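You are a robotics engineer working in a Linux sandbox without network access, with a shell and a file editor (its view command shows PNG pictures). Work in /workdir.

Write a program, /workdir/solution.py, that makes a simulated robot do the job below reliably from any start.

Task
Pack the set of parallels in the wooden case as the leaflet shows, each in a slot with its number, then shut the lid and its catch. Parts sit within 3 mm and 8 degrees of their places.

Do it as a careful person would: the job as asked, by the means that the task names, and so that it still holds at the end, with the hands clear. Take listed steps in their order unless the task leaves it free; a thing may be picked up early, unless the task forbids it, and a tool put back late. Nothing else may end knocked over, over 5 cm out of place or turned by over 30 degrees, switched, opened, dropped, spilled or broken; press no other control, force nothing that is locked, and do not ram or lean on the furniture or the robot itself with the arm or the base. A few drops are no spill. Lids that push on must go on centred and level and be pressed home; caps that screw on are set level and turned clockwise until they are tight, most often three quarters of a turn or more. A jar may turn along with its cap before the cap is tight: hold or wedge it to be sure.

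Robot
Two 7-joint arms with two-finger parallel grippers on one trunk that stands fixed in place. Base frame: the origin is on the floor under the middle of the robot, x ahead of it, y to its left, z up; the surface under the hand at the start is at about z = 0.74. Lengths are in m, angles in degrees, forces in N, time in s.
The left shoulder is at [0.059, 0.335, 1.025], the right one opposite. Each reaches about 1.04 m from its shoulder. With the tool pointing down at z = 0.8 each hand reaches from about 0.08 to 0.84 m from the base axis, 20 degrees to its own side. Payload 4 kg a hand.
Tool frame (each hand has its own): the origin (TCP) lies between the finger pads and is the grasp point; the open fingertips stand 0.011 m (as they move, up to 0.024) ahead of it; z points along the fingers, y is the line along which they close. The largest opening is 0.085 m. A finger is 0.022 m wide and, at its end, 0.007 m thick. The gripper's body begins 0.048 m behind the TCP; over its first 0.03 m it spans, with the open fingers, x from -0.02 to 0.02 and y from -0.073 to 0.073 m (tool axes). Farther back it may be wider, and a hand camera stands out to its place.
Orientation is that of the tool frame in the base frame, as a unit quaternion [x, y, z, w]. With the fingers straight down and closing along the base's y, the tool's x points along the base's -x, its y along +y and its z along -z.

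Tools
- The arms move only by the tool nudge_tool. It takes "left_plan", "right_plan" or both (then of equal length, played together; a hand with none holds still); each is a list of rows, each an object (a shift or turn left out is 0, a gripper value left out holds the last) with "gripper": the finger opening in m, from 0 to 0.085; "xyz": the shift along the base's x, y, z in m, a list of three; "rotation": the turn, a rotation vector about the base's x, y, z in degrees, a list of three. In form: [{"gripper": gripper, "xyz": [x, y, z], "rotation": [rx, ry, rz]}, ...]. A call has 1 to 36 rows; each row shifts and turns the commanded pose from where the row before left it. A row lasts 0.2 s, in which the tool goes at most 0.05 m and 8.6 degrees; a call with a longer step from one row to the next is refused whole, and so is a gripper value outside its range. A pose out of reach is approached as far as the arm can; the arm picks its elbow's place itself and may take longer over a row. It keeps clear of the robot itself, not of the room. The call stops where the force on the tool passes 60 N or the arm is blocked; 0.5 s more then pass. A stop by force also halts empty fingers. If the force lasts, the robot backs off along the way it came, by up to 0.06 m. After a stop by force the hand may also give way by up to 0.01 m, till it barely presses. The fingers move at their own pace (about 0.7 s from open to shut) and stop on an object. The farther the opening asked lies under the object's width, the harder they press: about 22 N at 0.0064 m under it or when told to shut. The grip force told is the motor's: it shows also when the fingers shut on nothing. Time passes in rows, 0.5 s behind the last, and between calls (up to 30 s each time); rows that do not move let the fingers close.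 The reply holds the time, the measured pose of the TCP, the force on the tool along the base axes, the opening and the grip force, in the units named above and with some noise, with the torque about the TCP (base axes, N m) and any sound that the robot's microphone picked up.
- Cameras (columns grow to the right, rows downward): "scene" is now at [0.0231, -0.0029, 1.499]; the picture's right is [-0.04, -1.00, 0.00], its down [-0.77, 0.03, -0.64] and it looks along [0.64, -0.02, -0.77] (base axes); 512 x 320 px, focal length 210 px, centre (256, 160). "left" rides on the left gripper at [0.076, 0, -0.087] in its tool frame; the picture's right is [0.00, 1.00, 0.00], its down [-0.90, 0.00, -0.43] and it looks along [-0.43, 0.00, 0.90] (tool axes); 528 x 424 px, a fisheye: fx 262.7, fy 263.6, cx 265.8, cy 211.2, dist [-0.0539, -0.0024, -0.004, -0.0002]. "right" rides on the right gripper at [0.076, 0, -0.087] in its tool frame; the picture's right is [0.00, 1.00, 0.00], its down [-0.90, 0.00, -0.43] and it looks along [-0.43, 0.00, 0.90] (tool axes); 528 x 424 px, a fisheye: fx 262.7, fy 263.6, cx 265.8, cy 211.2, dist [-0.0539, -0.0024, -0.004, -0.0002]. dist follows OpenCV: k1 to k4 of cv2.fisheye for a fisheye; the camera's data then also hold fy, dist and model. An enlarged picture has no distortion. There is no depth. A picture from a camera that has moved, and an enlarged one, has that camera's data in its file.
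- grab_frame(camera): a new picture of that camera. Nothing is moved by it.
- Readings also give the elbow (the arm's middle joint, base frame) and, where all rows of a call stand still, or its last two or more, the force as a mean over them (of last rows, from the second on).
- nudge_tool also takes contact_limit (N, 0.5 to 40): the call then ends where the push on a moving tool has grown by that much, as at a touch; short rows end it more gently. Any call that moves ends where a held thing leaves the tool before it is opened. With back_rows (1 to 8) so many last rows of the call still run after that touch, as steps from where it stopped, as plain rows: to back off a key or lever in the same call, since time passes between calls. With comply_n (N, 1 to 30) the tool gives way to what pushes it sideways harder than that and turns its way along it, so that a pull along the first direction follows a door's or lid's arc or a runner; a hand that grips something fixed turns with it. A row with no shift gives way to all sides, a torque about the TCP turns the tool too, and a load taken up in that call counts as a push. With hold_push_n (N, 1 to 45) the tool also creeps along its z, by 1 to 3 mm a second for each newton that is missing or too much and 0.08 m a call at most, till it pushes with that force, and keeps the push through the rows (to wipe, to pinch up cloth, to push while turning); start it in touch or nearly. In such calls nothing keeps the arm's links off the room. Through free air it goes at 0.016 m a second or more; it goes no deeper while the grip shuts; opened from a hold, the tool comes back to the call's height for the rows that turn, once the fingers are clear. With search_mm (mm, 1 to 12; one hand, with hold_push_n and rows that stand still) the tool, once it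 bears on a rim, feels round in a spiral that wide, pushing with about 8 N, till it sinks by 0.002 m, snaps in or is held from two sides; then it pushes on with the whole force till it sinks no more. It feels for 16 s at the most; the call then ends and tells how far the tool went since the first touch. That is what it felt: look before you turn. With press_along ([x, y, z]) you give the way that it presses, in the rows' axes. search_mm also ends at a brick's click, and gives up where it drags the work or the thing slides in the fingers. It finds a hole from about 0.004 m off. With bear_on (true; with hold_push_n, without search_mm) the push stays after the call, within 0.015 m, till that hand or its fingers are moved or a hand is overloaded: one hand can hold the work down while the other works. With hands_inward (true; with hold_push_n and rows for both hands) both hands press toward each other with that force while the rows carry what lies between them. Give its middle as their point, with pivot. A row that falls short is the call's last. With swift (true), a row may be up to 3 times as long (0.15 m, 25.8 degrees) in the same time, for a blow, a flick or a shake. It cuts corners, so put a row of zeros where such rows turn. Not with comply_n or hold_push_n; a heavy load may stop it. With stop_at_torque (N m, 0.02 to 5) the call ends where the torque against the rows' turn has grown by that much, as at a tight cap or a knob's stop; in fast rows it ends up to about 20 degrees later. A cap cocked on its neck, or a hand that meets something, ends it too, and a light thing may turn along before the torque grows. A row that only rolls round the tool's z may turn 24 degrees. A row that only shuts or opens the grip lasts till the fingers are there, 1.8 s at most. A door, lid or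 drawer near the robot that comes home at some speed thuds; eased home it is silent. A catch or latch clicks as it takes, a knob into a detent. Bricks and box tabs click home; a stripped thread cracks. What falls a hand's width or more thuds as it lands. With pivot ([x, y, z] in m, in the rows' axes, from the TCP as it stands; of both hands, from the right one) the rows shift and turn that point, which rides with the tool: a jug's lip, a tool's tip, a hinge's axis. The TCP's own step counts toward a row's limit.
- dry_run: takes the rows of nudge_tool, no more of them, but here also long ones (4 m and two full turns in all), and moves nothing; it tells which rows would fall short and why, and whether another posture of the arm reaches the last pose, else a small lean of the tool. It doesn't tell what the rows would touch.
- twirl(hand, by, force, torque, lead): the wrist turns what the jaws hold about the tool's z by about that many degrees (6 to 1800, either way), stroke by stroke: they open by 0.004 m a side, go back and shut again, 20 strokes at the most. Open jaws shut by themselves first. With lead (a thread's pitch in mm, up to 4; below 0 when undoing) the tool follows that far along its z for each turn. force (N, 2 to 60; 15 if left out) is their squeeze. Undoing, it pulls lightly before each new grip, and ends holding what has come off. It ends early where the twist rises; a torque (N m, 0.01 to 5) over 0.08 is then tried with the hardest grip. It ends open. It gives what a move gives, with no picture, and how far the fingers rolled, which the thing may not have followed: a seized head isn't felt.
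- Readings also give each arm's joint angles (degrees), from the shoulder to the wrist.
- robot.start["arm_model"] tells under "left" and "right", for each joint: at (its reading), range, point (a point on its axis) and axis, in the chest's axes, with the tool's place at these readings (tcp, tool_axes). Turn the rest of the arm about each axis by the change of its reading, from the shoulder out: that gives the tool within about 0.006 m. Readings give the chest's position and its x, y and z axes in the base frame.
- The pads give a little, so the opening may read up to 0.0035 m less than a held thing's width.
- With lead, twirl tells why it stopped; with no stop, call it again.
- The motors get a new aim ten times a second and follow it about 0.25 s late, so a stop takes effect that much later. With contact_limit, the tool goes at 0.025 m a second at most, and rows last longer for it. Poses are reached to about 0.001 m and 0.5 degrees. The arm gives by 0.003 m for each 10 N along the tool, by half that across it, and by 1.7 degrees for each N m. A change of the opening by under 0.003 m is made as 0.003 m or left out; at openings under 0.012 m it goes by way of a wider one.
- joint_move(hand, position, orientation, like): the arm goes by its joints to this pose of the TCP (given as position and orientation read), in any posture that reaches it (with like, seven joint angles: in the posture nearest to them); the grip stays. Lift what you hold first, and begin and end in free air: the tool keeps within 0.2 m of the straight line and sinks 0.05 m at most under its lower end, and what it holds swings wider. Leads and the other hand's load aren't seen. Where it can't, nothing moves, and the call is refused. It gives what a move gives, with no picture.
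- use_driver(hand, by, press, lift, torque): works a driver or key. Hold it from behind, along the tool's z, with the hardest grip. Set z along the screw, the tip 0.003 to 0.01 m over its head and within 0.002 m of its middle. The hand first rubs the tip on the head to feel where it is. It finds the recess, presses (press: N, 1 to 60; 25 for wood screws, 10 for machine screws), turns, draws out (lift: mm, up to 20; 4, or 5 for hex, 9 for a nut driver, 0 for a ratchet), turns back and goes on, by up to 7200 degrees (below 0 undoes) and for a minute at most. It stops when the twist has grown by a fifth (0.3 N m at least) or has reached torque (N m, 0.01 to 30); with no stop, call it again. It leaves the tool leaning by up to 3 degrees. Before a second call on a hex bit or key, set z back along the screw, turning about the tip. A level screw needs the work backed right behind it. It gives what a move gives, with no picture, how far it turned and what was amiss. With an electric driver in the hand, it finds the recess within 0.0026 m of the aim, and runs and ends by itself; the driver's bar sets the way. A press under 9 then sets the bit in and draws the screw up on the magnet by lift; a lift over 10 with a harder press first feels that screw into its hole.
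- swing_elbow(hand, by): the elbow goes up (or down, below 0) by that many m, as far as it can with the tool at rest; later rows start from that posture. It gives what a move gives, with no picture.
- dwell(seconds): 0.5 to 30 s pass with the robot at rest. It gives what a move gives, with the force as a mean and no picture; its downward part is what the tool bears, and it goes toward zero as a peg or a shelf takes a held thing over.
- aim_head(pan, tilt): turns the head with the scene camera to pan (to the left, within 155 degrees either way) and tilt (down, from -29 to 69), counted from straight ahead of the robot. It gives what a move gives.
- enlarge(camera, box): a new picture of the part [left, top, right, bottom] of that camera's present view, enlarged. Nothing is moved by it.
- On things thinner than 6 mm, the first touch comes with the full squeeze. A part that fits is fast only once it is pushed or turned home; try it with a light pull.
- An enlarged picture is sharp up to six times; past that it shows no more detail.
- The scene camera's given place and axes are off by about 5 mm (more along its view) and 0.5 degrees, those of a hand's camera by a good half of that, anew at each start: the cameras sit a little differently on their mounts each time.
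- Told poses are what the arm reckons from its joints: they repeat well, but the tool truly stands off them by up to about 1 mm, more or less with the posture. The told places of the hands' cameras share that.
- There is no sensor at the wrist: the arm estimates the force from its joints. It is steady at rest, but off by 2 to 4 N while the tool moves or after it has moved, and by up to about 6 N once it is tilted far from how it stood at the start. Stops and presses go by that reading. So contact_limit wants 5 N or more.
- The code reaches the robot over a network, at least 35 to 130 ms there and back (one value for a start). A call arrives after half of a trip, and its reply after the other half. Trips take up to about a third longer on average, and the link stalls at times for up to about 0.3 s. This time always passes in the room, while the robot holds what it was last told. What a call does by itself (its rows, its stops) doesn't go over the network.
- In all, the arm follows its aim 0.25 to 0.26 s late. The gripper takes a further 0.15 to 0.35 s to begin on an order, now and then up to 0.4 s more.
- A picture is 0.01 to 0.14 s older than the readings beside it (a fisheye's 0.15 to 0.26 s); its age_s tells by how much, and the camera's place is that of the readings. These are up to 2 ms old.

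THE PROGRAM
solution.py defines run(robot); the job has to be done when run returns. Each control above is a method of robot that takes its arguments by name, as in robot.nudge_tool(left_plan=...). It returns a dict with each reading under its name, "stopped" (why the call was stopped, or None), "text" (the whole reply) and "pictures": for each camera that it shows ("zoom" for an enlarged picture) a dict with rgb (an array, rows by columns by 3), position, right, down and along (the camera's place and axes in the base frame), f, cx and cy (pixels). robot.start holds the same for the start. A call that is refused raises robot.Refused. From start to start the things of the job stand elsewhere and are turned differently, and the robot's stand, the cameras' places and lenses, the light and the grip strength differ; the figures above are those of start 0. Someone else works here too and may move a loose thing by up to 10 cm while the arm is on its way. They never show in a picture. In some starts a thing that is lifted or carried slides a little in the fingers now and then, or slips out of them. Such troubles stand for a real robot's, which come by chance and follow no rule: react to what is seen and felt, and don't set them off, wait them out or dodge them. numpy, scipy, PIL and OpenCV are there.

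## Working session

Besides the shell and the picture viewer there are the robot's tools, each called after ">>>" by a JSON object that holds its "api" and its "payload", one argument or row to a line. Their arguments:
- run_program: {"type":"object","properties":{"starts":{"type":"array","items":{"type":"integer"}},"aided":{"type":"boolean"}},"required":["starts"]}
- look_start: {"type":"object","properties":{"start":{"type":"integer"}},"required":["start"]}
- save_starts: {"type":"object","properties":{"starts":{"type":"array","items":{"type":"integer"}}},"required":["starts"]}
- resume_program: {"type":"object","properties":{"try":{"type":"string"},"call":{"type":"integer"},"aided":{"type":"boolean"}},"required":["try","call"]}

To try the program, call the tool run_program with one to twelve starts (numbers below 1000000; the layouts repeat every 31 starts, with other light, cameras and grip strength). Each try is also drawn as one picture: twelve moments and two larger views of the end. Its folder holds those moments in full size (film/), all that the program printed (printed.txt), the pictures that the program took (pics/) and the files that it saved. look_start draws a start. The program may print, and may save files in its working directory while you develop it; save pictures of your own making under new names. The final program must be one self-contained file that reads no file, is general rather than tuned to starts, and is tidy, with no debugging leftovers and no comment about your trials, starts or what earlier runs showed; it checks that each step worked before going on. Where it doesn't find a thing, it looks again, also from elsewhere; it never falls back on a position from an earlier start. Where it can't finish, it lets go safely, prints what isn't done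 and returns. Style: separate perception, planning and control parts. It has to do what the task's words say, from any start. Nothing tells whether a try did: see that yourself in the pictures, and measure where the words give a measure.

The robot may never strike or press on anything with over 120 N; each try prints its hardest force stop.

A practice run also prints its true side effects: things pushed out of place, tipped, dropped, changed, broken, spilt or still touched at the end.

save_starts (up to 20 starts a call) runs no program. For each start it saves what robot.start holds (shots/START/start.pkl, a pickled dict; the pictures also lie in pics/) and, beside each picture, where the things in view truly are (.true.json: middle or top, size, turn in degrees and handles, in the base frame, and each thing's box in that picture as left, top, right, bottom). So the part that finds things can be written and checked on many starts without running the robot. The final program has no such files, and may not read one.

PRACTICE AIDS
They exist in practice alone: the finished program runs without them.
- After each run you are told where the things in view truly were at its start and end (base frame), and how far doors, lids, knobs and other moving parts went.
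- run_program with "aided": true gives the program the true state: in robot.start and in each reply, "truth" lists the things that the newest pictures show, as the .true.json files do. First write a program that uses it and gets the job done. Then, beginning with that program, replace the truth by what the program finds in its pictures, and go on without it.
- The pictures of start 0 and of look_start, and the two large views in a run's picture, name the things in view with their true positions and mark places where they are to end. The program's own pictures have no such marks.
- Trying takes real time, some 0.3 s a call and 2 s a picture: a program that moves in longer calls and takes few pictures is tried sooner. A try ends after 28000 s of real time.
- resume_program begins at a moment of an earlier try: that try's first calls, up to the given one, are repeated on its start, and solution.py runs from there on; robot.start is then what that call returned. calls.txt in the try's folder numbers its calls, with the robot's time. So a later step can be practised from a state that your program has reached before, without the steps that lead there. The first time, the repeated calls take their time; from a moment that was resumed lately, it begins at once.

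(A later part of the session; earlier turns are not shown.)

```bash
cd /workdir; cat src/22_plan_moves.py src/24_plan_case.py
```

```text
# ---- what stands on the bench ---------------------------------------------------------
@dataclass
class Bench:
    top: Box
    racks: list
    leaflets: list
    case: Frame
    parts: list = field(default_factory=list)
    lid: float = LID_OPEN
    former: list = field(default_factory=list)      # parts as they lay when they were taken

    def place_case(self, case):
        self.case = case
        for part in self.parts:
            if part.seat is not None:
                part.frame = case @ part.kind.seat(part.seat)

    def with_case_at(self, case):
        bench = replace(self, parts=[replace(part) for part in self.parts])
        bench.place_case(case)
        return bench

    def loose(self, *kinds):
        return [part for part in self.parts if part.seat is None and (not kinds or part.kind in kinds)]

    def packed(self, kind):
        return [part for part in self.parts if part.seat is not None and part.kind is kind]

    def free_seats(self, kind):
        return sorted(set(range(len(kind.seats))) - {part.seat for part in self.packed(kind)})

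    def note(self, kind, frame):
        """Adds a part that was searched for; it may have come to rest in its seat."""
        for seat in self.free_seats(kind):
            place = self.case @ kind.seat(seat)
            ends = np.outer([-0.5, 0.5], [0, 0, 0] if kind.is_round else [kind.size[0], 0, 0])
            misses = [np.abs(like(ends) - place(ends)).max() for like in like_frames(kind, frame)]
            if min(misses) < 2 * MM and frame.R[2, 2] > np.cos(6 * DEG):
                return self.parts.append(Part(kind, place, seat))
        self.parts.append(Part(kind, frame, astray=True))

    def lid_boxes(self):
        return [box.grown(3 * MM) for box in lid_boxes(self.case, self.lid)]

    def screens(self, without=None):
        """What may hide a part from a camera."""
        others = [part.box().grown(MM) for part in self.parts if part is not without]
        return self.lid_boxes() + self.leaflets + others

    def missing(self):
        """The kinds of block of which not all are known."""
        return [kind for kind in (STONE, *PARALLELS.values())
                if sum(part.kind is kind for part in self.parts) < len(kind.seats)]

    def furniture(self):
        return self.fixtures() + [case_box(self.case)] + lid_boxes(self.case, self.lid)

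    def fixtures(self):
        return [rack_box(rack) for rack in self.racks] + self.leaflets

    def boxes(self, without=None, lid=True, sunk=0.0):
        """Everything that a hand must keep clear of; the case and the racks maybe sunk a little."""
        (x, y, _), edge = self.top.frame.p, self.top.half[1] + 40 * MM
        floor = Frame.level(x, y, TABLE_Z)
        around = [Box.spanning(floor, [-self.top.half[0], -1, -0.2], [1, 1, 0]),
                  Box.spanning(floor, [-self.top.half[0], edge, 0], [1, 1, 0.08]),
                  Box.spanning(floor, [-self.top.half[0], -1, 0], [1, -edge, 0.08])]
        holders = [rack_box(rack.shifted(-sunk * UP)) for rack in self.racks]
        holders.append(case_box(self.case.shifted(-sunk * UP)))
        return (around + holders + self.leaflets + (self.lid_boxes() if lid else [])
                + [part.box() for part in self.parts if part is not without])

    def hazard(self, points):
        """How bad it would be to drop a part at the points; best is low over the bare bench."""
        seated = [self.case.local(part.frame.p)[1] for part in self.parts
                  if part.seat is not None and part.kind not in (STONE, BOTTLE)]
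        x, y = CASE_HALF
        clutter = [(12, Box.spanning(self.case, [-x, min(seated + [y]), -1], [x, y + 85 * MM, 1])),
                   (2, Box(self.case, np.r_[x, y, 1])), *[(12, box) for box in self.leaflets],
                   *[(6, Box(rack, np.array([RACK_SIZE[0] / 2, 50 * MM, 1]))) for rack in self.racks]]
        near = sum(weight * np.exp(-np.maximum(box.distance(points), 0) / 0.035) for weight, box in clutter)
        edge = np.exp(np.minimum(self.top.distance(points) + 0.145, 0.2) / 0.028)
        return near + edge + 50 * (points[..., 2] - TABLE_Z) + 80 * np.maximum(points[..., 0] - 0.76, 0)


def rack_box(rack):
    return Box(rack.shifted(-RACK_SIZE[2] / 2 * UP), RACK_SIZE / 2)


def leaflet_box(low, high):
    """The leaflet, which leans back from its foot, with the stand behind it."""
    foot = Frame(np.array([low[0], low[1], TABLE_Z]), turn([0.0, LEAFLET_LEAN, 0.0]))
    return Box.spanning(foot, [-6 * MM, -15 * MM, 0], [0.17, high[1] - low[1] + 0.15, LEAFLET_HEIGHT])


def lay_out(views, case):
    """The bench with its racks and leaflet, from wide pictures; the first two may be from anywhere."""
    lid = Box.spanning(lid_frame(case, LID_OPEN), [-CASE_HALF[0], -LID_LENGTH - HASP_LENGTH, 0],
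                       [CASE_HALF[0], 0, LID_DEPTH])
    maps = [BenchMap(view, [box.grown(4 * MM) for box in (case_box(case), lid)]) for view in views]
    low, high = np.percentile(np.vstack([m.top() for m in maps[2:]]), [0.2, 99.8], axis=0)
    top, racks = Box.spanning(Frame(np.zeros(3)), np.r_[low, 0], np.r_[high, 2]), []
    for _, rack in sorted((found for m in maps for found in m.racks()), key=lambda found: -found[0]):
        if all(np.linalg.norm(rack.p - other.p) > 0.1 for other in racks):
            racks.append(rack)
    feet = [foot for foot in (m.leaflet(top) for m in maps[2:]) if foot is not None]
    leaflets = [leaflet_box(*max(feet, key=lambda foot: foot[1][1] - foot[0][1]))] if feet else []
    log('LAY', low, high, [r.p for r in racks], feet[:1], case.p, case.yaw / DEG)
    return Bench(top, racks, leaflets, case)


# ---- taking and placing ---------------------------------------------------------------
LIFT = 27 * MM                      # how far over a loose part the fingers wait and lift it
HOVER, DOOR = 18 * MM, 55 * MM      # how far over its seat a part is looked at, and comes in


@dataclass
class Grip:
    tool: Frame                     # in the part's frame
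    width: float
    cost: float = 0.0
    play: float = 12 * MM           # how much wider than the part the fingers open

    @property
    def opening(self):
        return min(self.width + min(self.play, 1.5 * self.width), FULL_OPENING)


@dataclass
class Move:
    reach: Reach
    part: Part
    grip: Grip
    start: Frame                    # the part's frame, turned the way in which it is gripped
    goal: Frame
    seat: int
    cost: float
    onward: 'Move' = None           # how the other arm takes the part over at the goal


def cheapest(moves):
    return min((move for move in moves if np.isfinite(move.cost)), key=lambda move: move.cost, default=None)


def pinches(face, width, depth, leans, offsets, cost=0.0, most=20 * MM):
    """Grips on a face of a part, whose z points out; the tool leans in the plane of its pads."""
    for lean, offset in itertools.product(np.array(leans) * DEG, offsets):
        axes = turn([0.0, -lean, 0.0]) @ FINGERS_DOWN
        corner = FINGER_WIDTH / 2 * abs(np.sin(lean))
        tip = np.array([offset, 0.0, max(-most, corner - depth)])
        yield Grip(face @ Frame(tip - tip_reach(width) * axes[:, 2], axes), width,
                   cost + (lean / (30 * DEG)) ** 2 * (1 if lean > 0 else 3) + (offset / (45 * MM)) ** 2)


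def offsets_along(kind):
    return [0.0] if kind.is_round else np.array([0, -0.16, 0.16, -0.32, 0.32, -0.44, 0.44]) * kind.size[0]


def top_grips(kind, leans=range(-20, 41, 10), offsets=(0.0,)):
    """Grips in which a part can be put into its seat."""
    depth = CAP_HEIGHT - 3 * MM if kind.is_round else kind.height - RECESS_DEPTH - 1.5 * MM
    grips = list(pinches(Frame(np.zeros(3)), kind.top[1], depth, leans, offsets))
    if depth > 15 * MM:
        grips += pinches(Frame(np.zeros(3)), kind.top[1], depth, leans, offsets, 0.3, 12 * MM)
    if kind is STONE:
        grips += pinches(Frame.level(0, 0, 0, np.pi / 2), kind.top[0], depth, leans, [0.0], 0.4)
    return grips


def all_top_grips(kind):
    return top_grips(kind, range(-50, 51, 10), offsets_along(kind))


def side_grips(part):
    """Grips on a part that lies on its side, or nearly; its frame is taken with y upward."""
    kind, (_, thickness, height) = part.kind, part.kind.size
    if kind.is_round:
        face = Frame(np.array([0, 5 * MM, 11 * MM - height]), np.eye(3)[:, [2, 0, 1]])
        ways = [(face, thickness, 14 * MM, 0.0)]
    else:
        middle, ways = Frame(-height / 2 * UP, turn([-np.pi / 2, 0.0, 0.0])), []
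        slope = np.arctan2(part.frame.R[2, 2], abs(part.frame.R[2, 1]))
        for roll in {0.0, slope if abs(slope) < 38 * DEG else 0.0}:
            across, deep = np.abs(turn([roll, 0.0, 0.0])[1:, 1:]) @ [height, thickness]
            face = middle @ Frame(np.zeros(3), turn([roll, 0.0, 0.0])) @ Frame(deep / 2 * UP)
            ways += [(face, across, deep + more * MM, abs(roll) + 0.5 * (more < 0)) for more in (4, -0.3)]
    leans = (0, -10, 10, 20) if thickness < 5 * MM else (0, -15, 15, 30)
    grips = [grip for face, width, depth, cost in ways for yaw in (0, np.pi) for grip in
             pinches(face @ Frame.level(0, 0, 0, yaw), width, depth, leans, offsets_along(kind), cost, 35 * MM)]
    return grips + [replace(grip, play=5 * MM, cost=grip.cost + 1) for grip in grips]


def like_frames(kind, frame):
    """The frames in which a part looks just as it does in this one."""
    return [frame @ Frame.level(0, 0, 0, a * DEG) for a in range(0, 360, 30 if kind.is_round else 180)]


def rate(reach, tools, shifts, balls, boxes):
    """A cost for each tool frame; infinite where the arm can't make all the shifts from it."""
    poses = np.array([reach.pose(tool) for tool in tools])
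    paths = poses[:, None] + np.concatenate([shifts, 0 * shifts], axis=-1)
    slack = reach.slack(paths.reshape(-1, 6)).reshape(len(tools), -1).min(axis=1)
    costs = np.full(len(tools), np.inf)
    usable = np.flatnonzero((slack > -0.1) & (np.linalg.norm(poses[:, 4:], axis=1) < 70 * DEG))
    if len(usable):
        room = np.min([reach.clearance(poses, balls, boxes) for poses in paths[usable].swapaxes(0, 1)], 0)
        cost = 0.5 * np.exp(-slack[usable] / 0.4) + np.exp(-np.maximum(room, 0) / (4 * MM))
        wound = np.abs(poses[usable, 3] - reach.outward(poses[usable]))
        costs[usable] = np.where(room > 0, cost + 0.04 * wound, np.inf)
    return costs


def best_turns(reach, kind, frame, grips, boxes, shifts=None):
    """For each grip the cheapest of a frame's likes, as (cost, frame)."""
    frames, best = like_frames(kind, frame), []
    for _, group in itertools.groupby(grips, key=lambda grip: grip.opening):
        group = list(group)
        tools = [like @ grip.tool for grip in group for like in frames]
        ways = ways_out(tools, [0, 15 * MM, 30 * MM]) if shifts is None else shifts
        costs = rate(reach, tools, ways, hand_balls(group[0].opening), boxes).reshape(len(group), -1)
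        best += [(row.min(), frames[row.argmin()]) for row in costs]
    return best


def takings(reach, bench, part, grips):
    return best_turns(reach, part.kind, part.frame, grips, bench.boxes(without=part))


def door_shift(case, goal):
    """From a seat to where the hand is free to rise, out from under the open lid."""
    return case.R @ np.array([0.0, min(0.0, 48 * MM - case.local(goal.p)[1]), DOOR])


def placings(reach, bench, part, goal, grips):
    door = door_shift(bench.case, goal) if case_box(bench.case).distance(goal.p) < 0.04 else DOOR * UP
    shifts = np.array([0 * UP, HOVER * UP, (HOVER * UP + door) / 2, door])
    return best_turns(reach, part.kind, goal, grips, bench.boxes(without=part), shifts)


def moves_between(reach, bench, parts, goals, grips):
    """The best move of one arm for each of some like parts to each goal: {seat: frame}."""
    ends = {seat: placings(reach, bench, parts[0], goal, grips) for seat, goal in goals.items()}
    for part in parts:
        starts = takings(reach, bench, part, grips)
        far = abs(part.frame.p[1] - reach.shoulder[1])
        for seat, end in ends.items():
            move = cheapest(Move(reach, part, grip, start, goal, seat, grip.cost + take + place + far)
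                            for grip, (take, start), (place, goal) in zip(grips, starts, end))
            if move is not None:
                yield move


def seat_goals(bench, kind):
    return {seat: bench.case @ kind.seat(seat) for seat in bench.free_seats(kind)}


def plan_moves(reaches, bench, parts, grips):
    """The cheapest moves that bring some like parts, or one of them, into free seats."""
    goals = seat_goals(bench, parts[0].kind)
    moves = [move for reach in reaches for move in moves_between(reach, bench, parts, goals, grips)]
    for count in range(min(len(parts), len(goals)), 0, -1):
        sets = [some for some in itertools.combinations(moves, count)
                if len({move.part for move in some}) == len({move.seat for move in some}) == count]
        if sets:
            return list(min(sets, key=lambda some: sum(move.cost for move in some)))
    return []


def go_straight(reaches, bench, kind):
    """Whether all loose parts of a kind can be brought straight to their seats."""
    parts = bench.loose(kind)
    return not parts or len(plan_moves(reaches, bench, parts, top_grips(kind))) == len(parts)


def free_spots(bench, kind, frame):
    """Frames in which to put a part down on the bench, tilted like a given one; the handiest first."""
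    spots = np.array([[x, y, TABLE_Z + 10 * MM]
                      for x in np.arange(0.42, 0.8, 0.04) for y in np.arange(-0.48, 0.49, 0.04)])
    spots = spots[(bench.top.distance(spots) < -70 * MM) & (gaps(spots, bench.boxes()[1:]) > 65 * MM)]
    spots = sorted(spots, key=lambda p: np.linalg.norm(p - frame.p) + 2 * abs(p[0] - 0.55))
    box = kind.box(Frame(np.zeros(3), frame.R))
    rest = Frame(-np.r_[box.frame.p[:2], box.points()[:, 2].min()], frame.R)
    return [Frame.level(*spot[:2], TABLE_Z, yaw * DEG) @ rest for spot in spots for yaw in (0, 90, 180, 270)]


def plan_relay(reaches, bench, part):
    """A move to a free place on the bench, for a part that can't go straight into the case."""
    grips = all_top_grips(part.kind)
    able = [reach for reach in reaches if np.isfinite(min(cost for cost, _ in takings(reach, bench, part, grips)))]
    for goal in free_spots(bench, part.kind, Frame(part.frame.p))[:24] if able else []:
        later = replace(bench, parts=[p for p in bench.parts if p is not part] + [Part(part.kind, goal)])
        if plan_moves(reaches, later, later.parts[-1:], top_grips(part.kind)):
            move = cheapest(m for reach in able for m in moves_between(reach, bench, [part], {None: goal}, grips))
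            if move is not None:
                return move
    return None


def meeting_frames(bench, part):
    """Frames in the air for a part that one hand holds by its side and the other by its top."""
    places = [[x, y, TABLE_Z + z] for x in (0.44, 0.52, 0.6) for y in (-0.2, -0.1, 0, 0.1, 0.2)
              for z in (0.1, 0.15, 0.22, 0.3, 0.38)]
    places = np.array(places)[gaps(np.array(places), bench.boxes(without=part)) > 75 * MM]
    return [Frame.level(*place, yaw * DEG) @ Frame(np.zeros(3), turn([45 * DEG, 0.0, 0.0]))
            for place in places for yaw in (-60, -30, 0, 30, 60, 120, 150, 180, 210, 240)]


def plan_onward(taker, bench, move):
    """The same move ended in the air, with the way in which another arm takes over there."""
    part, kind, boxes = move.part, move.part.kind, bench.boxes(without=move.part)
    frames, grips = meeting_frames(bench, part), top_grips(kind, [0, 20], offsets_along(kind)[:5])
    ends = {seat: placings(taker, bench, part, goal, grips) for seat, goal in seat_goals(bench, kind).items()}

    def costs(reach, grip):
        tools = [frame @ grip.tool for frame in frames]
        return rate(reach, tools, ways_out(tools, [0, 40 * MM]), hand_balls(grip.opening), boxes)

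    back = replace(grips[0], tool=Frame.level(0, 0, 0, np.pi) @ grips[0].tool)
    rough = (costs(move.reach, move.grip) + np.minimum(costs(taker, grips[0]), costs(taker, back))
             + [3 * (frame.p[2] - TABLE_Z) + np.linalg.norm(frame.p - part.frame.p) for frame in frames])
    for k in np.argsort(rough)[:min(6, np.isfinite(rough).sum())]:
        giver = move.reach.boxes(frames[k] @ move.grip.tool, move.grip.opening)
        starts = best_turns(taker, kind, frames[k], grips, boxes + giver)
        onward = cheapest(Move(taker, part, grip, start, goal, seat, grip.cost + 2 * take + place)
                          for seat, end in ends.items()
                          for grip, (take, start), (place, goal) in zip(grips, starts, end))
        if onward is not None:
            return replace(move, goal=frames[k], cost=move.cost + rough[k] + onward.cost, onward=onward)
    return None


def plan_handover(reaches, bench, part):
    """A move that rights a lying part: one hand lifts it, and the other takes it by its top."""
    grips, plans = side_grips(part), []
    for giver, taker in (reaches, reaches[::-1]):
        moves = [Move(giver, part, grip, start, None, None, grip.cost + cost)
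                 for grip, (cost, start) in zip(grips, takings(giver, bench, part, grips)) if np.isfinite(cost)]
        plans += [plan_onward(taker, bench, move) for move in sorted(moves, key=lambda move: move.cost)[:4]]
    return cheapest(plan for plan in plans if plan is not None)


def plan_next(reaches, bench, kind):
    """Moves, any of which may be the next, toward packing a kind; stray parts come first."""
    loose = bench.loose(kind)
    for parts in [[part] for part in loose if part.astray] + [[part for part in loose if not part.astray]]:
        upright = [part for part in parts if part.frame.R[2, 2] > np.cos(55 * DEG)]
        for grips in (top_grips(kind), all_top_grips(kind)) if upright else ():
            moves = plan_moves(reaches, bench, upright, grips)
            if moves:
                return moves
        for part in parts:
            move = (part in upright and plan_relay(reaches, bench, part)) or plan_handover(reaches, bench, part)
            if move is not None:
                return [move]
    raise Trouble(f'the {kind.name} is out of reach')


# ---- the lid, the catch and the place of the case -------------------------------------
HASP_GAP = HASP_WIDTH + 16 * MM     # how far the fingers open around the hasp


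def pinch_on_hasp(case, side, lid, lean):
    """The tool with its pads on the hasp's edges, and its wrist leaning toward the hinge."""
    axes = case.R @ turn([-lean, 0.0, 0.0]) @ turn(side * np.pi / 2 * UP) @ FINGERS_DOWN
    point = hasp_frame(case, lid, min(HASP_OPEN + (LID_OPEN - lid) / 2, HASP_STOP))([0.0, -28 * MM, 0.0])
    return Frame(point - (tip_reach(HASP_WIDTH) - 9 * MM) * axes[:, 2], axes)


def path_cost(reach, tools, opening, boxes_along):
    """A cost for a path of tool frames; infinite where it is out of reach or not clear."""
    poses = np.array([reach.pose(tool) for tool in tools])
    slack, balls = reach.slack(poses).min(), hand_balls(opening)
    if slack < 0:
        return np.inf
    room = min(reach.clearance(pose, balls, boxes)[0] for pose, boxes in zip(poses, boxes_along))
    return np.exp(-slack / 0.4) + np.exp(-room / (4 * MM)) if room > 0 else np.inf


def plan_lid(reaches, bench):
    """An arm and the tool frames by which it lowers the lid by its hasp; or None.

    The lid turns farther than a hand can turn with it, so the hasp pivots between the pads.
    """
    fixed, plans = bench.boxes(lid=False), []
    angles = np.r_[np.linspace(LID_OPEN, 8 * DEG, 25), np.linspace(7, -1, 26) * DEG]
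    for reach, side, first, last in itertools.product(
            reaches, (-1, 1), np.arange(-50, 71, 10) * DEG, np.arange(-50, 21, 10) * DEG):
        if last <= first:
            states = np.c_[angles, last + (first - last) * angles / LID_OPEN]
            some = states[[0, 5, 10, 15, 20, 25, 47]]
            cost = path_cost(reach, [pinch_on_hasp(bench.case, side, *state) for state in some], HASP_GAP,
                             (fixed + lid_boxes(bench.case, angle)[:-1] for angle, _ in some))
            plans.append((cost + 0.2 * (first ** 2 + last ** 2) + 0.1 * (last - first), reach, side, states))
    cost, reach, side, states = min(plans, key=lambda plan: plan[0])
    tools = [pinch_on_hasp(bench.case, side, *state) for state in states]
    log(plan=('lid', round(cost, 2), reach.shoulder[1], [round(np.arctan2(-t.R[:, 2] @ bench.case.R[:, 1], -t.R[2, 2]) / DEG) for t in tools[::50]]))
    return None if np.isinf(cost) else (reach, tools)


def finger_on_hasp(case, axes, hasp):
    """The shut fingers with an edge of their tips on the outside of the hasp."""
    edge = hasp_frame(case, 0.0, hasp)([0.0, -24 * MM, 2 * MM])
    inward = axes[:, 0] * np.sign(axes[:, 0] @ case.R[:, 1])
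    return Frame(edge - FINGER_WIDTH / 2 * inward - tip_reach(0.0) * axes[:, 2], axes)


def plan_catch(reaches, bench):
    """An arm and the tool frames by which it folds the hasp down and presses it home; or None."""
    boxes, plans = bench.boxes(lid=False) + lid_boxes(bench.case, 0.0)[:-1], []
    for reach, side, tilt, lean in itertools.product(
            reaches, (-1, 1), np.arange(-40, 41, 10) * DEG, np.array([3, 8, 20]) * DEG):
        axes = bench.case.R @ turn([lean, 0.0, 0.0]) @ turn([0.0, tilt, 0.0]) @ turn(side * np.pi / 2 * UP) @ FINGERS_DOWN
        tools = [finger_on_hasp(bench.case, axes, hasp * DEG) for hasp in range(110, -11, -10)]
        cost = path_cost(reach, tools[:-1:11] + tools[6:7], 0.0, itertools.repeat(boxes))
        plans.append((cost + tilt ** 2 + lean, reach, tools))
    cost, reach, tools = min(plans, key=lambda plan: plan[0])
    log(plan=('catch', round(cost, 2), reach.shoulder[1], (bench.case.R.T @ tools[0].R[:, 2]).round(2)))
    return None if np.isinf(cost) else (reach, tools)


def is_workable(reaches, bench):
    """Whether the arms reach all that is left to do at the case where it stands."""
    packed = replace(bench, parts=[])
    return (all(go_straight(reaches, bench, PARALLELS[size]) for size in SIZES[-1:] + SIZES[:-1])
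            and plan_lid(reaches, packed) is not None and plan_catch(reaches, packed) is not None)


def plan_case_shifts(reaches, bench):
    """Shifts of the case, one after the other, that bring it within easy reach; maybe none."""
    things = bench.fixtures() + [part.box() for part in bench.loose()]
    foot = case_box(bench.case).points(0.015)
    shell = np.vstack([foot, lid_boxes(bench.case, LID_OPEN)[2].points(0.015)])
    least = min([12 * MM] + [box.distance(shell).min() for box in things])

    def is_clear(legs):
        stops = np.cumsum([0 * UP] + legs, axis=0)
        swept = np.concatenate([shell + np.linspace(a, b, 8)[:, None] for a, b in zip(stops, stops[1:])])
        return (min(box.distance(swept).min() for box in things) >= least
                and bench.top.distance(foot + stops[-1]).max() < 0)

    shifts = [np.array([-x, y, 0.0]) for x in np.arange(0, 0.25, 0.025) for y in np.arange(-2, 3) * 0.025]
    for spare, shift in itertools.product((20 * MM, 0.0), sorted(shifts, key=np.linalg.norm)):
        ways = [[shift]] + [[shift * [share, 1, 0], shift * [1 - share, 0, 0]] for share in (0.6, 0.3, 0)]
        legs = next(filter(is_clear, ways), None) if shift.any() else []
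        if legs is not None and is_workable(reaches, bench.with_case_at(bench.case.shifted(shift + [spare, 0, 0]))):
            return legs
    return []


def plan_drag(reaches, bench, shift):
    """The move that shifts the case with the seated oilstone for a handle, or None."""
    stone, grips, moves = bench.packed(STONE)[0], top_grips(STONE), []
    later = bench.with_case_at(bench.case.shifted(shift))
    for reach in reaches:
        for grip, (cost, start) in zip(grips, takings(reach, bench, stone, grips)):
            goal = start.shifted(shift)
            cost += rate(reach, [goal @ grip.tool], np.outer([0, LIFT], UP), hand_balls(grip.opening),
                         later.boxes(without=later.packed(STONE)[0]))[0]
            moves.append(Move(reach, stone, grip, start, goal, stone.seat, cost + grip.cost))
    return cheapest(moves)
```

```bash
cd /workdir; cat src/30_arm.py src/40_survey.py
```

```text
# ======================================================================================
# Control
# ======================================================================================
class Arm:
    """One arm with its gripper and camera."""

    def __init__(self, robot, hand):
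        self.robot, self.hand, self.reading = robot, hand, robot.start
        model = robot.start['arm_model'][hand]
        chest = Frame(np.array(robot.start['chest position']), np.array(robot.start['chest axes']).T)
        self.reach = Reach(chest(model['point'][1]))
        self.side = np.sign(self.reach.shoulder[1])
        self.roll_sign = np.sign(np.dot(model['axis'][6], model['tool_axes'][2]))
        self.load = None                # the part in the fingers, in the tool's frame
        self.way_out = np.zeros(3)      # the shift that frees it from where it was taken
        self.clicks = 0
        self.opening = float(self.read('grip_width'))
        self.aim = self.measured_pose()
        self.mount, self.tint = Frame(np.zeros(3)), bench_tint(robot.start['pictures'][hand]['rgb'])
        self.first_view = self.view(robot.start['pictures'][hand])

    def read(self, name):
        return np.array(self.reading[f'{self.hand}_{name}'])

    @property
    def tool(self):
        return Frame(self.read('position'), Rotation.from_quat(self.read('orientation')).as_matrix())

    def measured_pose(self):
        roll = self.roll_sign * self.read('joint angles')[6] * DEG
        return frame_pose(self.tool, self.reach.outward(self.tool.p) - roll)

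    def balls(self):
        points = np.zeros((0, 3)) if self.load is None else self.load.box().points(15 * MM)
        return np.vstack([hand_balls(self.opening), np.c_[points, np.zeros(len(points))]])

    # ---- moving ----
    def play(self, poses, opening=None, **options):
        """Runs one row for each pose; tells whether it got to the end without a stop."""
        for first in range(0, len(poses), 36):
            part = np.vstack([self.aim, poses[first:first + 36]])
            axes = Rotation.from_matrix(pose_axes(part))
            turns = (axes[1:] * axes[:-1].inv()).as_rotvec(degrees=True)
            rows = [{'xyz': shift.tolist(), 'rotation': spin.tolist()}
                    for shift, spin in zip(np.diff(part[:, :3], axis=0), turns)]
            if opening is not None and first == 0:
                self.opening = rows[0]['gripper'] = float(opening)
            self.reading = self.robot.nudge_tool(**{f'{self.hand}_plan': rows}, **options)
            log(reply=self.reading, arm=self)
            self.clicks += 'click' in self.reading['text']
            stopped = self.reading['stopped'] or 'out of reach' in self.reading['text']
            self.aim = frame_pose(self.tool, self.measured_pose()[3]) if stopped else part[-1]
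            self.feel_load()
            if stopped:
                return False
        return True

    def feel_load(self):
        if self.load is not None and self.read('grip_width') < self.opening - 2.5 * MM:
            kind, self.load = self.load.kind, None
            raise Lost(kind, self.tool.p, 'slipped out of the fingers')

    def rows_through(self, poses, speed):
        """Row poses along straight lines through the poses, eased at every corner."""
        rows, start = [], self.aim
        for goal in poses:
            d = goal - start
            count = max(np.linalg.norm(d[:3]) / (0.2 * speed),
                        (abs(d[3]) + np.linalg.norm(d[4:])) / (8 * DEG))
            count = int(np.ceil(count)) + 1
            pace = np.minimum(np.minimum(np.arange(count), np.arange(count)[::-1]) + 1, 2.0)
            rows.extend(start + np.cumsum(pace)[:, None] / pace.sum() * d)
            start = goal
        return rows

    def follow(self, poses, speed=0.2, opening=None, rest=0, **options):
        rows = self.rows_through(poses, speed)
        return self.play(np.array(rows + rows[-1:] * rest), opening, **options)

    def steer(self, frames, speed=0.05, **options):
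        """Takes the tool through nearby frames, making up for how far it lags behind its aim."""
        lag = self.aim - frame_pose(self.tool, self.aim[3])
        return self.follow([frame_pose(f, self.aim[3]) + lag for f in frames], speed, **options)

    def sweep(self, frames, **options):
        """Takes the tool along a curve without halting, one row to a frame."""
        lag = self.aim - frame_pose(self.tool, self.aim[3])
        return self.play(np.array([frame_pose(f, self.aim[3]) + lag for f in frames + frames[-1:]]), **options)

    def shift(self, by, speed=0.08, **options):
        return self.follow([self.aim + np.r_[by, 0, 0, 0]], speed, **options)

    def travel(self, goal, boxes, opening=None, rest=0, hazard=None):
        """Goes to a pose through free air, first drawing out what it has just taken."""
        start, self.way_out = self.aim + np.r_[self.way_out, 0, 0, 0], np.zeros(3)
        balls = self.balls() if opening is None else np.vstack([self.balls(), hand_balls(opening)])
        route = find_route(self.reach, start, goal, balls, boxes, hazard)
        if pose_distance(self.aim, start) > 0:
            self.follow([start], 0.08)
        self.raise_elbow()
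        if not self.follow(route, 0.2 if self.load is None else 0.15, opening, rest):
            raise Trouble(f'the {self.hand} arm was stopped on its way')
        self.raise_elbow()

    def raise_elbow(self):
        poses = self.aim[None]
        sag = self.reach.joints(poses, pose_axes(poses))[0][0, 2] - self.read('elbow')[2]
        if sag > 0.03:
            self.reading = self.robot.swing_elbow(hand=self.hand, by=float(sag))
            log('  elbow', self.hand, sag)
            self.feel_load()

    def untwist(self):
        """Leaves a posture with the shoulder turned back to front, which has little range."""
        if abs(self.read('joint angles')[0]) > 90:
            like = [0, 20, 0, 85, 0, 75, float(self.read('joint angles')[6])]
            self.reading = self.robot.joint_move(hand=self.hand, position=self.tool.p.tolist(),
                                                 orientation=self.read('orientation').tolist(), like=like)
            log('UNTWIST', self.reading['text'])
            self.aim = self.measured_pose()

    # ---- gripping ----
    def pinch(self, width):
        """Shuts the fingers, and tells whether they hold something of that width."""
        self.play(np.array([self.aim] * 2), 0.0)
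        self.opening = float(self.read('grip_width'))
        log('  pinch', self.opening, self.read('wrist_force'))
        return abs(self.opening - width) < 2 * MM

    def release(self, opening):
        self.load = None
        self.play(np.array([self.aim] * 2), opening)

    # ---- looking ----
    def view(self, picture):
        """A view of a picture just taken, its camera's place reckoned from this arm's tool."""
        axes = np.array([picture['right'], picture['down'], picture['along']]).T @ CAMERA_AXES.T
        log(picture=picture, arm=self)
        return View({**picture, 'position': self.tool.p + axes @ CAMERA_PLACE}, self.mount, self.tint,
                    finger_boxes(self.tool, self.opening))

    def look(self):
        return self.view(self.robot.grab_frame(camera=self.hand)['pictures'][self.hand])

    def zoom(self, points):
        """An enlarged picture of the points."""
        camera = self.tool @ Frame(CAMERA_PLACE, CAMERA_AXES) @ self.mount
        pixels = self.first_view.pixels(camera.local(points))
        size = np.array(self.first_view.rgb.shape[1::-1])
        low, high = np.clip(pixels.min(axis=0), 0, size), np.clip(pixels.max(axis=0), 0, size)
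        half = np.clip((high - low).max() / 2 + 4, 70, size.min() / 2 - 1)
        middle = np.clip((low + high) / 2, half, size - half)
        box = [int(v) for v in np.r_[middle - half, middle + half]]
        return self.view(self.robot.enlarge(camera=self.hand, box=box)['pictures']['zoom'])


class Scout:
    """Moves the hands' cameras about to find out where things are."""

    def __init__(self, robot):
        self.arms = [Arm(robot, 'left'), Arm(robot, 'right')]
        self.reaches = [arm.reach for arm in self.arms]
        self.bench = None

    # ---- sharing the room ----
    def other(self, arm):
        return self.arms[1 - self.arms.index(arm)]

    def boxes_for(self, arm):
        """All that an arm must keep clear of, the other arm with its load too."""
        other = self.other(arm)
        load = [] if other.load is None else [other.load.kind.box(other.tool @ other.load.frame)]
        return self.bench.boxes() + other.reach.boxes(other.tool, other.opening) + load

    def rest(self, arm):
        pose = np.array([0.42, 0.48 * arm.side, TABLE_Z + 0.33, 0.0, 0.0, 0.0])
        if pose_distance(arm.aim, pose) > 0.02:
            arm.travel(pose, self.boxes_for(arm))

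    def use(self, arm):
        """Takes the other arm out of this one's way."""
        self.rest(self.other(arm))
        return arm

    def arm_of(self, reach):
        return self.use(self.arms[self.reaches.index(reach)])

    def nearest_arm(self, point):
        return min(self.arms, key=lambda arm: abs(point[1] - arm.reach.shoulder[1]))

    def overlook(self, arm, x, y):
        """The pose that puts a hand's camera high over a place of the bench."""
        eye = np.array([x, y, TABLE_Z + 0.45])
        pose = np.r_[eye, 0.0, 20 * DEG * heading(arm.reach.outward(eye))[:2]]
        pose[:3] -= pose_axes(pose)[0] @ CAMERA_PLACE
        return pose

    def close_views(self, arm, points, eyes, yaws=None):
        """Up to four enlarged pictures of the points, each from another place."""
        boxes, tried = self.bench.boxes(), []
        for pose in vantages(arm.reach, arm.aim, points, eyes, arm.balls(), boxes,
                             self.bench.lid_boxes(), yaws):
            eye = pose_frame(pose)(CAMERA_PLACE)
            if all(np.linalg.norm((eye - other)[:2]) > 0.055 for other in tried):
                tried.append(eye)
                self.use(arm).travel(pose, boxes, rest=2)
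                yield arm.zoom(points)
            if len(tried) == 4:
                return

    # ---- the first look round ----
    def survey(self):
        views = [arm.first_view for arm in self.arms]
        for arm in self.arms:
            arm.follow([np.r_[arm.aim[:2], TABLE_Z + 0.4, arm.aim[3:]]])
            arm.untwist()
            arm.follow([self.overlook(arm, 0.65, 0.33 * arm.side)], rest=1)
            views.append(arm.look())
        left = self.arms[0]
        for x, y in ((0.68, 0.03), (0.76, 0.1), (0.6, 0.0)):
            left.follow([self.overlook(left, x, y)], rest=1)
            views.append(left.look())
            case = find_case(views[-1])
            if case is not None:
                break
        else:
            raise Trouble('the case was not found')
        self.bench = lay_out(views, case)
        for arm in self.arms:
            self.calibrate(arm)
        self.read_racks()
        for kind in (STONE, BOTTLE):
            self.search(kind, views=views)

    def calibrate(self, arm):
        """Finds how a hand's camera sits on its mount, by the case as seen from two sides."""
        views, cases = [], []
        for side in (1, -1, 1, -1):
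            case = self.bench.case
            points, eyes = case(1.15 * ARROWS[[0, 7, 24, 31]]), eyes_over(case.p, 0.2)
            yaws = arm.reach.outward(case.p) + side * np.arange(70, 111, 20) * DEG
            view = next(self.close_views(arm, points, eyes, yaws), None)
            if view is not None:
                _, rough = match_case(view, case, 0.16, np.arange(-2, 3) * DEG, MM)
                views.append(view)
                cases.append(refine_case(view, rough, rough.p, [], calibrated=False))
            if view is None or cases[-1] is None:
                self.find_case_again(arm)
                views, cases = [], []
            if len(views) == 2:
                arm.mount, case = fit_mount(views, cases)
                log('CAL', arm.hand, arm.mount.p / MM, Rotation.from_matrix(arm.mount.R).as_rotvec(degrees=True), case.p, case.yaw / DEG)
                return self.bench.place_case(case)
        raise Trouble('the case could not be seen closely')

    def read_racks(self):
        """Notes the parallels that stand in the racks."""
        found = []
        for rack in self.bench.racks:
            top, best = rack.shifted(20 * MM * UP), []
            points = Box(top, np.array([0.13, 0.055, 0.0])).points()
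            for view in self.close_views(self.nearest_arm(rack.p), points, eyes_over(top.p, 0.24)):
                best = max(best, find_parallels(view, rack), key=len)
                if len(best) == len(SIZES):
                    break
            found += best
        self.bench.parts += name_parallels(found)
        log('RACK', [(p.kind.name[:2], (p.frame.p[:2] / MM).round().tolist()) for p in self.bench.parts])

    # ---- looking again ----
    def find_case_again(self, arm):
        last = self.bench.case.p
        for shift in (0, 0, 0), (0.06, 0.06, 0), (-0.06, -0.06, 0):
            self.use(arm).travel(self.overlook(arm, *(last + shift)[:2]), self.bench.boxes(), rest=2)
            case = find_case(arm.look())
            log('CASE AGAIN', show(case and self.bench.case.inverse() @ case))
            if case is not None:
                return self.bench.place_case(case)
        raise Trouble('the case was not found again')

    def wide_views(self, near):
        """Pictures from high over the bench, the first of them near a point."""
        places = [np.array([x, y]) for x in (0.55, 0.75) for y in (-0.3, -0.1, 0.1, 0.3)]
        for place in sorted(places, key=lambda place: np.linalg.norm(place - near[:2])):
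            arm = self.use(self.nearest_arm(place))
            arm.travel(self.overlook(arm, *place), self.bench.boxes(), rest=2)
            yield arm.look()

    def likely_places(self, kind, near, views):
        """Points near which a part may be: where it was lost, and where its colour shows."""
        bench = self.bench
        if near is not None:
            yield near
        screens = bench.screens() + ([] if kind in (STONE, BOTTLE) else [case_box(bench.case).grown(5 * MM)])
        for some in itertools.chain([views], ([view] for view in self.wide_views(bench.case.p if near is None else near))):
            spots = [spot for view in some for spot in sightings(view, kind, bench.top, screens)]
            log('SPOTS', kind.name, [(p[:2].round(3).tolist(), round(a * 1e6)) for p, a in spots])
            yield from (point for point, _ in sorted(spots, key=lambda spot: -spot[1])[:2])
        yield from bench.case(rectangle(*INSERT_HALF / 2))

    def search(self, kind, near=None, views=()):
        """Finds a part of a kind that is not where it was last seen, and notes it."""
        tried = []
        for point in self.likely_places(kind, near, views):
            if all(np.linalg.norm((point - other)[:2]) > 0.03 for other in tried):
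                tried.append(point)
                if self.examine(kind, np.r_[point[:2], INSERT_Z]):
                    return
        raise Trouble(f'the {kind.name} was not found')

    def examine(self, kind, point):
        """Looks for a part near a point from several sides, and notes it if it is there."""
        bench, points = self.bench, Box(Frame(point), np.array([0.09, 0.09, 0.0])).points()
        arm, views = self.nearest_arm(point), []
        for arm in (arm, self.other(arm)):
            if len(views) < 3:
                views += self.close_views(arm, points, eyes_around(point, 0.2))
        frame = len(views) > 1 and find_part(views, kind, point, bench.screens(), bench.boxes(), bench.boxes(sunk=RECESS_DEPTH))
        log('FOUND', kind.name, 'near', point[:2], len(views), frame and (frame.p, frame.R[2].round(2), round(frame.yaw / DEG)))
        if frame:
            bench.note(kind, frame)
        return bool(frame)
```

```bash
cd /workdir; cat src/50_pack.py src/60_close.py
```

```text
def way_in(kind, goal):
    """The frames by which a part enters its seat: over it, one bottom corner in, and level."""
    corner = np.array([kind.size[0] / 2, 0.0, -kind.height])

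    def stage(inset, depth, rise):
        tilted = Frame(np.zeros(3)).turned([0.0, rise * MM / kind.size[0], 0.0], corner)
        return goal @ tilted.shifted([-inset * MM, 0.0, RECESS_DEPTH - depth * MM])

    if kind.is_round:
        return [stage(0, depth, 0) for depth in (-2.5, 2, 3, 3.5)]
    return [stage(4, -2.5, 7.5), stage(4, 3.5, 7.5), stage(-1.2, 3.5, 7.5), stage(-1.2, 3.5, 0)]


class Packer(Scout):
    """Brings the parts into the case."""

    def grasp(self, arm, move, in_air=False):
        """Looks at a part closely, and takes it between the fingers; the way to draw it out."""
        bench, grip, kind = self.bench, move.grip, move.part.kind
        out = ways_out([move.start @ grip.tool], [LIFT])[0, 0]
        arm.travel(arm.reach.pose(move.start.shifted(out) @ grip.tool), self.boxes_for(arm), grip.opening, rest=2)
        view = arm.zoom(kind.box(move.start).grown(9 * MM).points())
        if in_air:
            giver = self.other(arm)
            screens, freedom = finger_boxes(giver.tool, giver.opening), leeway(1.5, 1.5, 1.5, 1.5, 1.5, 1.5)
        else:
            bench.parts.remove(move.part)
            screens, freedom = bench.screens(), leeway(2, 1.5, 0.3, 0, 0.1, 1)
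        frame, clear = fit_part([view], kind, move.start, freedom, screens)
        log('TAKE', kind.name, arm.hand, show(move.start.inverse() @ frame), round(clear, 2), 'cost', round(move.cost, 2), 'grip', show(grip.tool)[:3])
        if clear < 0.3:
            raise Lost(kind, move.start.p, 'is not where it was')
        if not in_air:
            frame.p[2] = move.start.p[2]
        tool = frame @ grip.tool
        reached = arm.steer([tool.shifted(2 * out / 3), tool], contact_limit=12, rest=1)
        held = grip.tool.inverse()
        held = held.shifted(((arm.tool.inverse() @ frame).p - held.p) * [1, 0, 1])
        if not (reached and arm.pinch(grip.width)):
            arm.release(grip.opening)
            arm.shift(out)
            raise Lost(kind, frame.p, 'did not come between the fingers')
        arm.load = Part(kind, held)
        return out

    def carry(self, arm, tool, rest=2):
        """Takes the tool with its load to a frame, low over the bench and away from its edges."""
        arm.travel(arm.reach.pose(tool), self.bench.boxes(), rest=rest, hazard=self.bench.hazard)

    def hand_over(self, giver, move):
        """Holds a part out, and lets the other arm take it; returns that arm."""
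        taker, onward = self.other(giver), move.onward
        self.carry(giver, move.goal @ move.grip.tool)
        start = giver.tool @ giver.load.frame @ move.goal.inverse() @ onward.start
        try:
            self.grasp(taker, replace(onward, start=start), in_air=True)
        except Lost as trouble:
            giver.follow([giver.aim])
            raise Trouble(trouble)
        giver.release(move.grip.opening)
        giver.shift(-40 * MM * giver.tool.R[:, 2])
        return self.use(taker)

    def measure_case(self, arm, points, screens=()):
        """Looks at the case around some points; the view, and whether the case was there."""
        bench, middle = self.bench, points.mean(axis=0)
        ahead = (2 * middle + arm.tool(CAMERA_PLACE)) / 3
        marks = ARROWS[np.argsort(np.linalg.norm((bench.case(ARROWS) - ahead)[:, :2], axis=1))[:9]]
        view = arm.zoom(np.vstack([points, bench.case(marks + 8 * MM * unit(marks - marks.mean(axis=0)))]))
        case = refine_case(view, bench.case, middle, bench.screens() + list(screens))
        log('  case', show(case and bench.case.inverse() @ case))
        if case is not None:
            bench.place_case(case)
        return view, case is not None

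    def watch(self, arm):
        """Measures the held part and the case under it; the part's frame in the tool's."""
        kind, frame = arm.load.kind, arm.tool @ arm.load.frame
        box = kind.box(frame).grown(2 * MM)
        view, found = self.measure_case(arm, box.grown(4 * MM).points(), [box])
        return arm.tool.inverse() @ fit_held(view, kind, frame), found

    def insert(self, arm, held, goal):
        """Lowers the held part into its seat, and tells whether it went all the way."""
        over, *rest = [stage @ held.inverse() for stage in way_in(arm.load.kind, goal)]
        for tools, limit in (([over], 12), ([over], 12), (rest, 20)):
            free = arm.steer(tools, 0.02, rest=1, contact_limit=limit)
            log('  stage', free, show(held.inverse() @ tools[-1].inverse() @ arm.tool @ held), arm.read('wrist_force'))
            if not free:
                arm.shift(HOVER * UP)
                raise Trouble(f'the {arm.load.kind.name} met something over its place')
        arm.shift(-7.5 * MM * UP, 0.02, rest=1, contact_limit=15)
        log('  seat', show(goal.inverse() @ arm.tool @ held), arm.read('wrist_force'))
        return goal.local(arm.tool(held.p))[2] < 2.6 * MM

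    def hold_at_door(self, arm, seat):
        """Brings the held part near a seat and measures both; the seat's frame in the case's."""
        bench, kind, grip = self.bench, arm.load.kind, Grip(arm.load.frame.inverse(), arm.opening)
        for _ in range(3):
            cost, goal = placings(arm.reach, bench, arm.load, bench.case @ kind.seat(seat), [grip])[0]
            if np.isinf(cost):
                raise Trouble(f'the place of the {kind.name} is out of reach')
            place = bench.case.inverse() @ goal
            self.carry(arm, goal.shifted(door_shift(bench.case, goal)) @ grip.tool)
            held, found = self.watch(arm)
            if found:
                return place, held
            self.find_case_again(self.other(arm))
            self.use(arm)
        raise Trouble(f'the place of the {kind.name} could not be seen')

    def deliver(self, arm, seat):
        """Puts the held part into one of its seats, and looks whether it sits there.

        A block that has one end on the rim stands safely there, and is later taken anew.
        """
        bench, kind, grip = self.bench, arm.load.kind, Grip(arm.load.frame.inverse(), arm.opening)
        place, held = self.hold_at_door(arm, seat)
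        for _ in range(3):
            arm.steer([(bench.case @ place).shifted(HOVER * UP) @ held.inverse()], rest=2, contact_limit=12)
            held, _ = self.watch(arm)
            if self.insert(arm, held, bench.case @ place) or not kind.is_round:
                break
            arm.shift(10 * MM * UP)
        else:
            raise Trouble(f'the {kind.name} does not go into its place')
        arm.shift(1.5 * MM * UP)
        log(probe='held')
        arm.release(grip.opening)
        log(probe='open')
        arm.shift(25 * MM * UP)
        log(probe='up')
        bench.parts.append(Part(kind, bench.case @ kind.seat(seat), seat))
        self.inspect(arm, bench.parts[-1])

    def inspect(self, arm, part):
        """Makes sure, by a look from the side, that a packed part sits in its seat."""
        bench, kind, frame = self.bench, part.kind, None
        for side in (1, -1), (-1, 1):
            points = part.box().grown(6 * MM).points()
            eyes = eyes_around(part.frame.p, 0.15, np.outer(side, part.frame.R[:, 1]))
            for pose in vantages(arm.reach, arm.aim, points, eyes, arm.balls(), bench.boxes(), bench.lid_boxes()):
                arm.travel(pose, bench.boxes(), rest=2)
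                view, found = self.measure_case(arm, points)
                frame = find_at_seat(view, kind, part.frame, bench.screens(without=part)) if found else None
                if frame is part.frame:
                    return
                if not found:
                    self.find_case_again(arm)
                break
        bench.parts.remove(part)
        if frame is None:
            raise Lost(kind, part.frame.p, 'is not in its place')
        bench.parts.append(Part(kind, frame, astray=True))
        raise Trouble(f'the {kind.name} rests on the rim of its place')

    def set_down(self, arm, goals):
        """Puts the held part on the bench, at the first of some frames that the arm reaches."""
        bench, kind, grip = self.bench, arm.load.kind, Grip(arm.load.frame.inverse(), arm.opening)
        for goal in goals:
            cost, goal = placings(arm.reach, bench, arm.load, goal, [grip])[0]
            if np.isfinite(cost):
                self.carry(self.use(arm), goal.shifted(LIFT * UP) @ grip.tool, rest=0)
                arm.steer([goal.shifted(-MM * UP) @ grip.tool], rest=1, contact_limit=8)
                arm.release(grip.opening)
                arm.shift(LIFT * UP)
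                if goal.R[2, 2] < 0.999:
                    raise Lost(kind, goal.p, 'was laid down')
                return bench.note(kind, goal)
        raise Trouble(f'there is no place to put the {kind.name} down')

    def empty_hands(self):
        """Stands what a hand holds by its top on the bench, and lays anything else there."""
        for arm in self.arms:
            if arm.load is not None:
                held = arm.load.frame
                frame = Frame(arm.tool.p, np.eye(3) if abs(held.R[1, 2]) < 0.3 else FINGERS_DOWN @ held.R)
                self.set_down(arm, free_spots(self.bench, arm.load.kind, frame))

    def move_one(self, kind):
        """Takes a loose part of a kind to its seat, or else to a better place on the bench."""
        busy = min(self.arms, key=lambda arm: np.linalg.norm(arm.aim[:2] - self.bench.case.p[:2]))
        move = max(plan_next(self.reaches, self.bench, kind), key=lambda move: move.reach is busy.reach)
        arm = self.arm_of(move.reach)
        arm.way_out = self.grasp(arm, move)
        if move.onward is not None:
            self.deliver(self.hand_over(arm, move), move.onward.seat)
        elif move.seat is not None:
            self.deliver(arm, move.seat)
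        else:
            self.set_down(arm, [move.goal])

    def pack(self, kind):
        """Fills the seats of a kind, mending what goes wrong on the way."""
        bench, lost = self.bench, None
        for _ in range(10):
            if not bench.free_seats(kind):
                return
            try:
                self.empty_hands()
                if lost is not None or not bench.loose(kind):
                    point, lost = lost, None
                    self.search(kind, point)
                else:
                    self.move_one(kind)
            except Trouble as trouble:
                print(f'Trying again: {trouble}.')
                log('TROUBLE', trouble)
                lost = trouble.point if isinstance(trouble, Lost) else None
        raise Trouble(f'the {kind.name} could not be packed')


class Job(Packer):
    """The whole job, with the work on the case itself."""

    def draw_case_near(self):
        """Slides the case toward the robot, by the seated oilstone, if it is hard to reach."""
        bench = self.bench
        legs = plan_case_shifts(self.reaches, bench)
        move = plan_drag(self.reaches, bench, sum(legs)) if legs else None
        log('DRAG', legs, move and move.cost)
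        if move is None:
            return
        arm = self.arm_of(move.reach)
        self.grasp(arm, move)
        start, arm.load = arm.tool.p, None
        for leg in legs:
            arm.shift(leg, 0.025, rest=1, contact_limit=30)
            log('  leg', arm.read('wrist_force'), arm.read('grip_width'))
        bench.parts.append(move.part)
        bench.place_case(bench.case.shifted((arm.tool.p - start) * [1, 1, 0]))
        arm.release(move.grip.opening)
        arm.shift(LIFT * UP)
        self.inspect(arm, move.part)

    def lower_lid(self):
        """Pinches the hasp by its edges, and eases the lid down by it."""
        bench, plan = self.bench, plan_lid(self.reaches, self.bench)
        if plan is None:
            raise Trouble('the lid is out of reach')
        arm, tools = self.arm_of(plan[0]), plan[1]
        back = -35 * MM * tools[0].R[:, 2]
        arm.travel(arm.reach.pose(tools[0].shifted(back)), bench.boxes(), HASP_GAP, rest=1)
        if not (arm.steer(tools[:1], rest=1, contact_limit=10) and arm.pinch(HASP_WIDTH)):
            arm.release(HASP_GAP)
            arm.shift(back)
            raise Trouble('the hasp did not come between the fingers')
        arm.sweep(tools[1:], contact_limit=20)
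        log('  lid', show(tools[-1].inverse() @ arm.tool), arm.read('wrist_force'), arm.read('grip_width'))
        arm.release(HASP_GAP)
        arm.shift(-35 * MM * arm.tool.R[:, 2])
        bench.lid = 0.0

    def shut_lid(self):
        bench = self.bench
        for _ in range(3):
            try:
                self.lower_lid()
            except Trouble as trouble:
                print(f'Trying again: {trouble}.')
                log('TROUBLE', trouble)
            if self.see_lid_shut():
                return
            self.find_case_again(self.nearest_arm(bench.case.p))
        raise Trouble('the lid could not be shut')

    def see_lid_shut(self):
        """Looks whether the lid lies on the case, and measures the case by it."""
        bench, top = self.bench, self.bench.case.shifted(LID_DEPTH * UP)
        bench.lid = LID_OPEN
        arm = min(self.arms, key=lambda arm: np.linalg.norm(arm.aim[:2] - top.p[:2]))
        for view in self.close_views(arm, top(1.1 * rectangle(*CASE_HALF)), eyes_over(top.p, 0.28)):
            case = refine_shut_case(view, bench.case)
            if case is not None:
                bench.lid = 0.0
                bench.place_case(case)
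                return True
        return False

    def shut_catch(self):
        """Folds the hasp down with the fingertips, and presses it home till it clicks."""
        for _ in range(3):
            plan = plan_catch(self.reaches, self.bench)
            if plan is None:
                raise Trouble('the catch is out of reach')
            arm, tools = self.arm_of(plan[0]), plan[1]
            arm.travel(arm.reach.pose(tools[0].shifted(20 * MM * UP)), self.bench.boxes(), 0.0, rest=1)
            clicks = arm.clicks
            arm.sweep(tools, contact_limit=15)
            log('  catch', show(tools[-1].inverse() @ arm.tool), arm.read('wrist_force'), arm.clicks - clicks)
            arm.shift(-20 * MM * self.bench.case.R[:, 1])
            arm.shift(80 * MM * UP)
            if arm.clicks > clicks:
                return
            self.see_lid_shut()
        raise Trouble('the catch did not click')

    def pack_tools(self):
        """Packs the oilstone and the oil bottle, and brings the case within reach."""
        if go_straight(self.reaches, self.bench, BOTTLE):
            self.pack(BOTTLE)
        for _ in range(3):
            self.pack(STONE)
            try:
                self.draw_case_near()
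                break
            except Trouble as trouble:
                print(f'Trying again: {trouble}.')
                log('TROUBLE', trouble)
        self.pack(BOTTLE)

    def stand_clear(self):
        self.empty_hands()
        for arm in self.arms:
            self.rest(arm)


def run(robot):
    job = Job(robot)
    log(job=job)
    steps = [('finding the case and the parts', job.survey),
             ('packing the oilstone and the oil bottle', job.pack_tools),
             *[(f'packing the {kind.name}s', partial(job.pack, kind)) for kind in PARALLELS.values()],
             ('shutting the lid', job.shut_lid),
             ('shutting the catch', job.shut_catch)]
    try:
        while steps:
            steps[0][1]()
            steps.pop(0)
    except (Trouble, robot.Refused) as trouble:
        print(f'Stopped: {trouble}. Not done: {"; ".join(name for name, _ in steps)}.')
        log('STOPPED', trouble)
    try:
        if job.bench is not None:
            job.stand_clear()
    except (Trouble, robot.Refused) as trouble:
        print(f'The hands are not at rest: {trouble}.')
```

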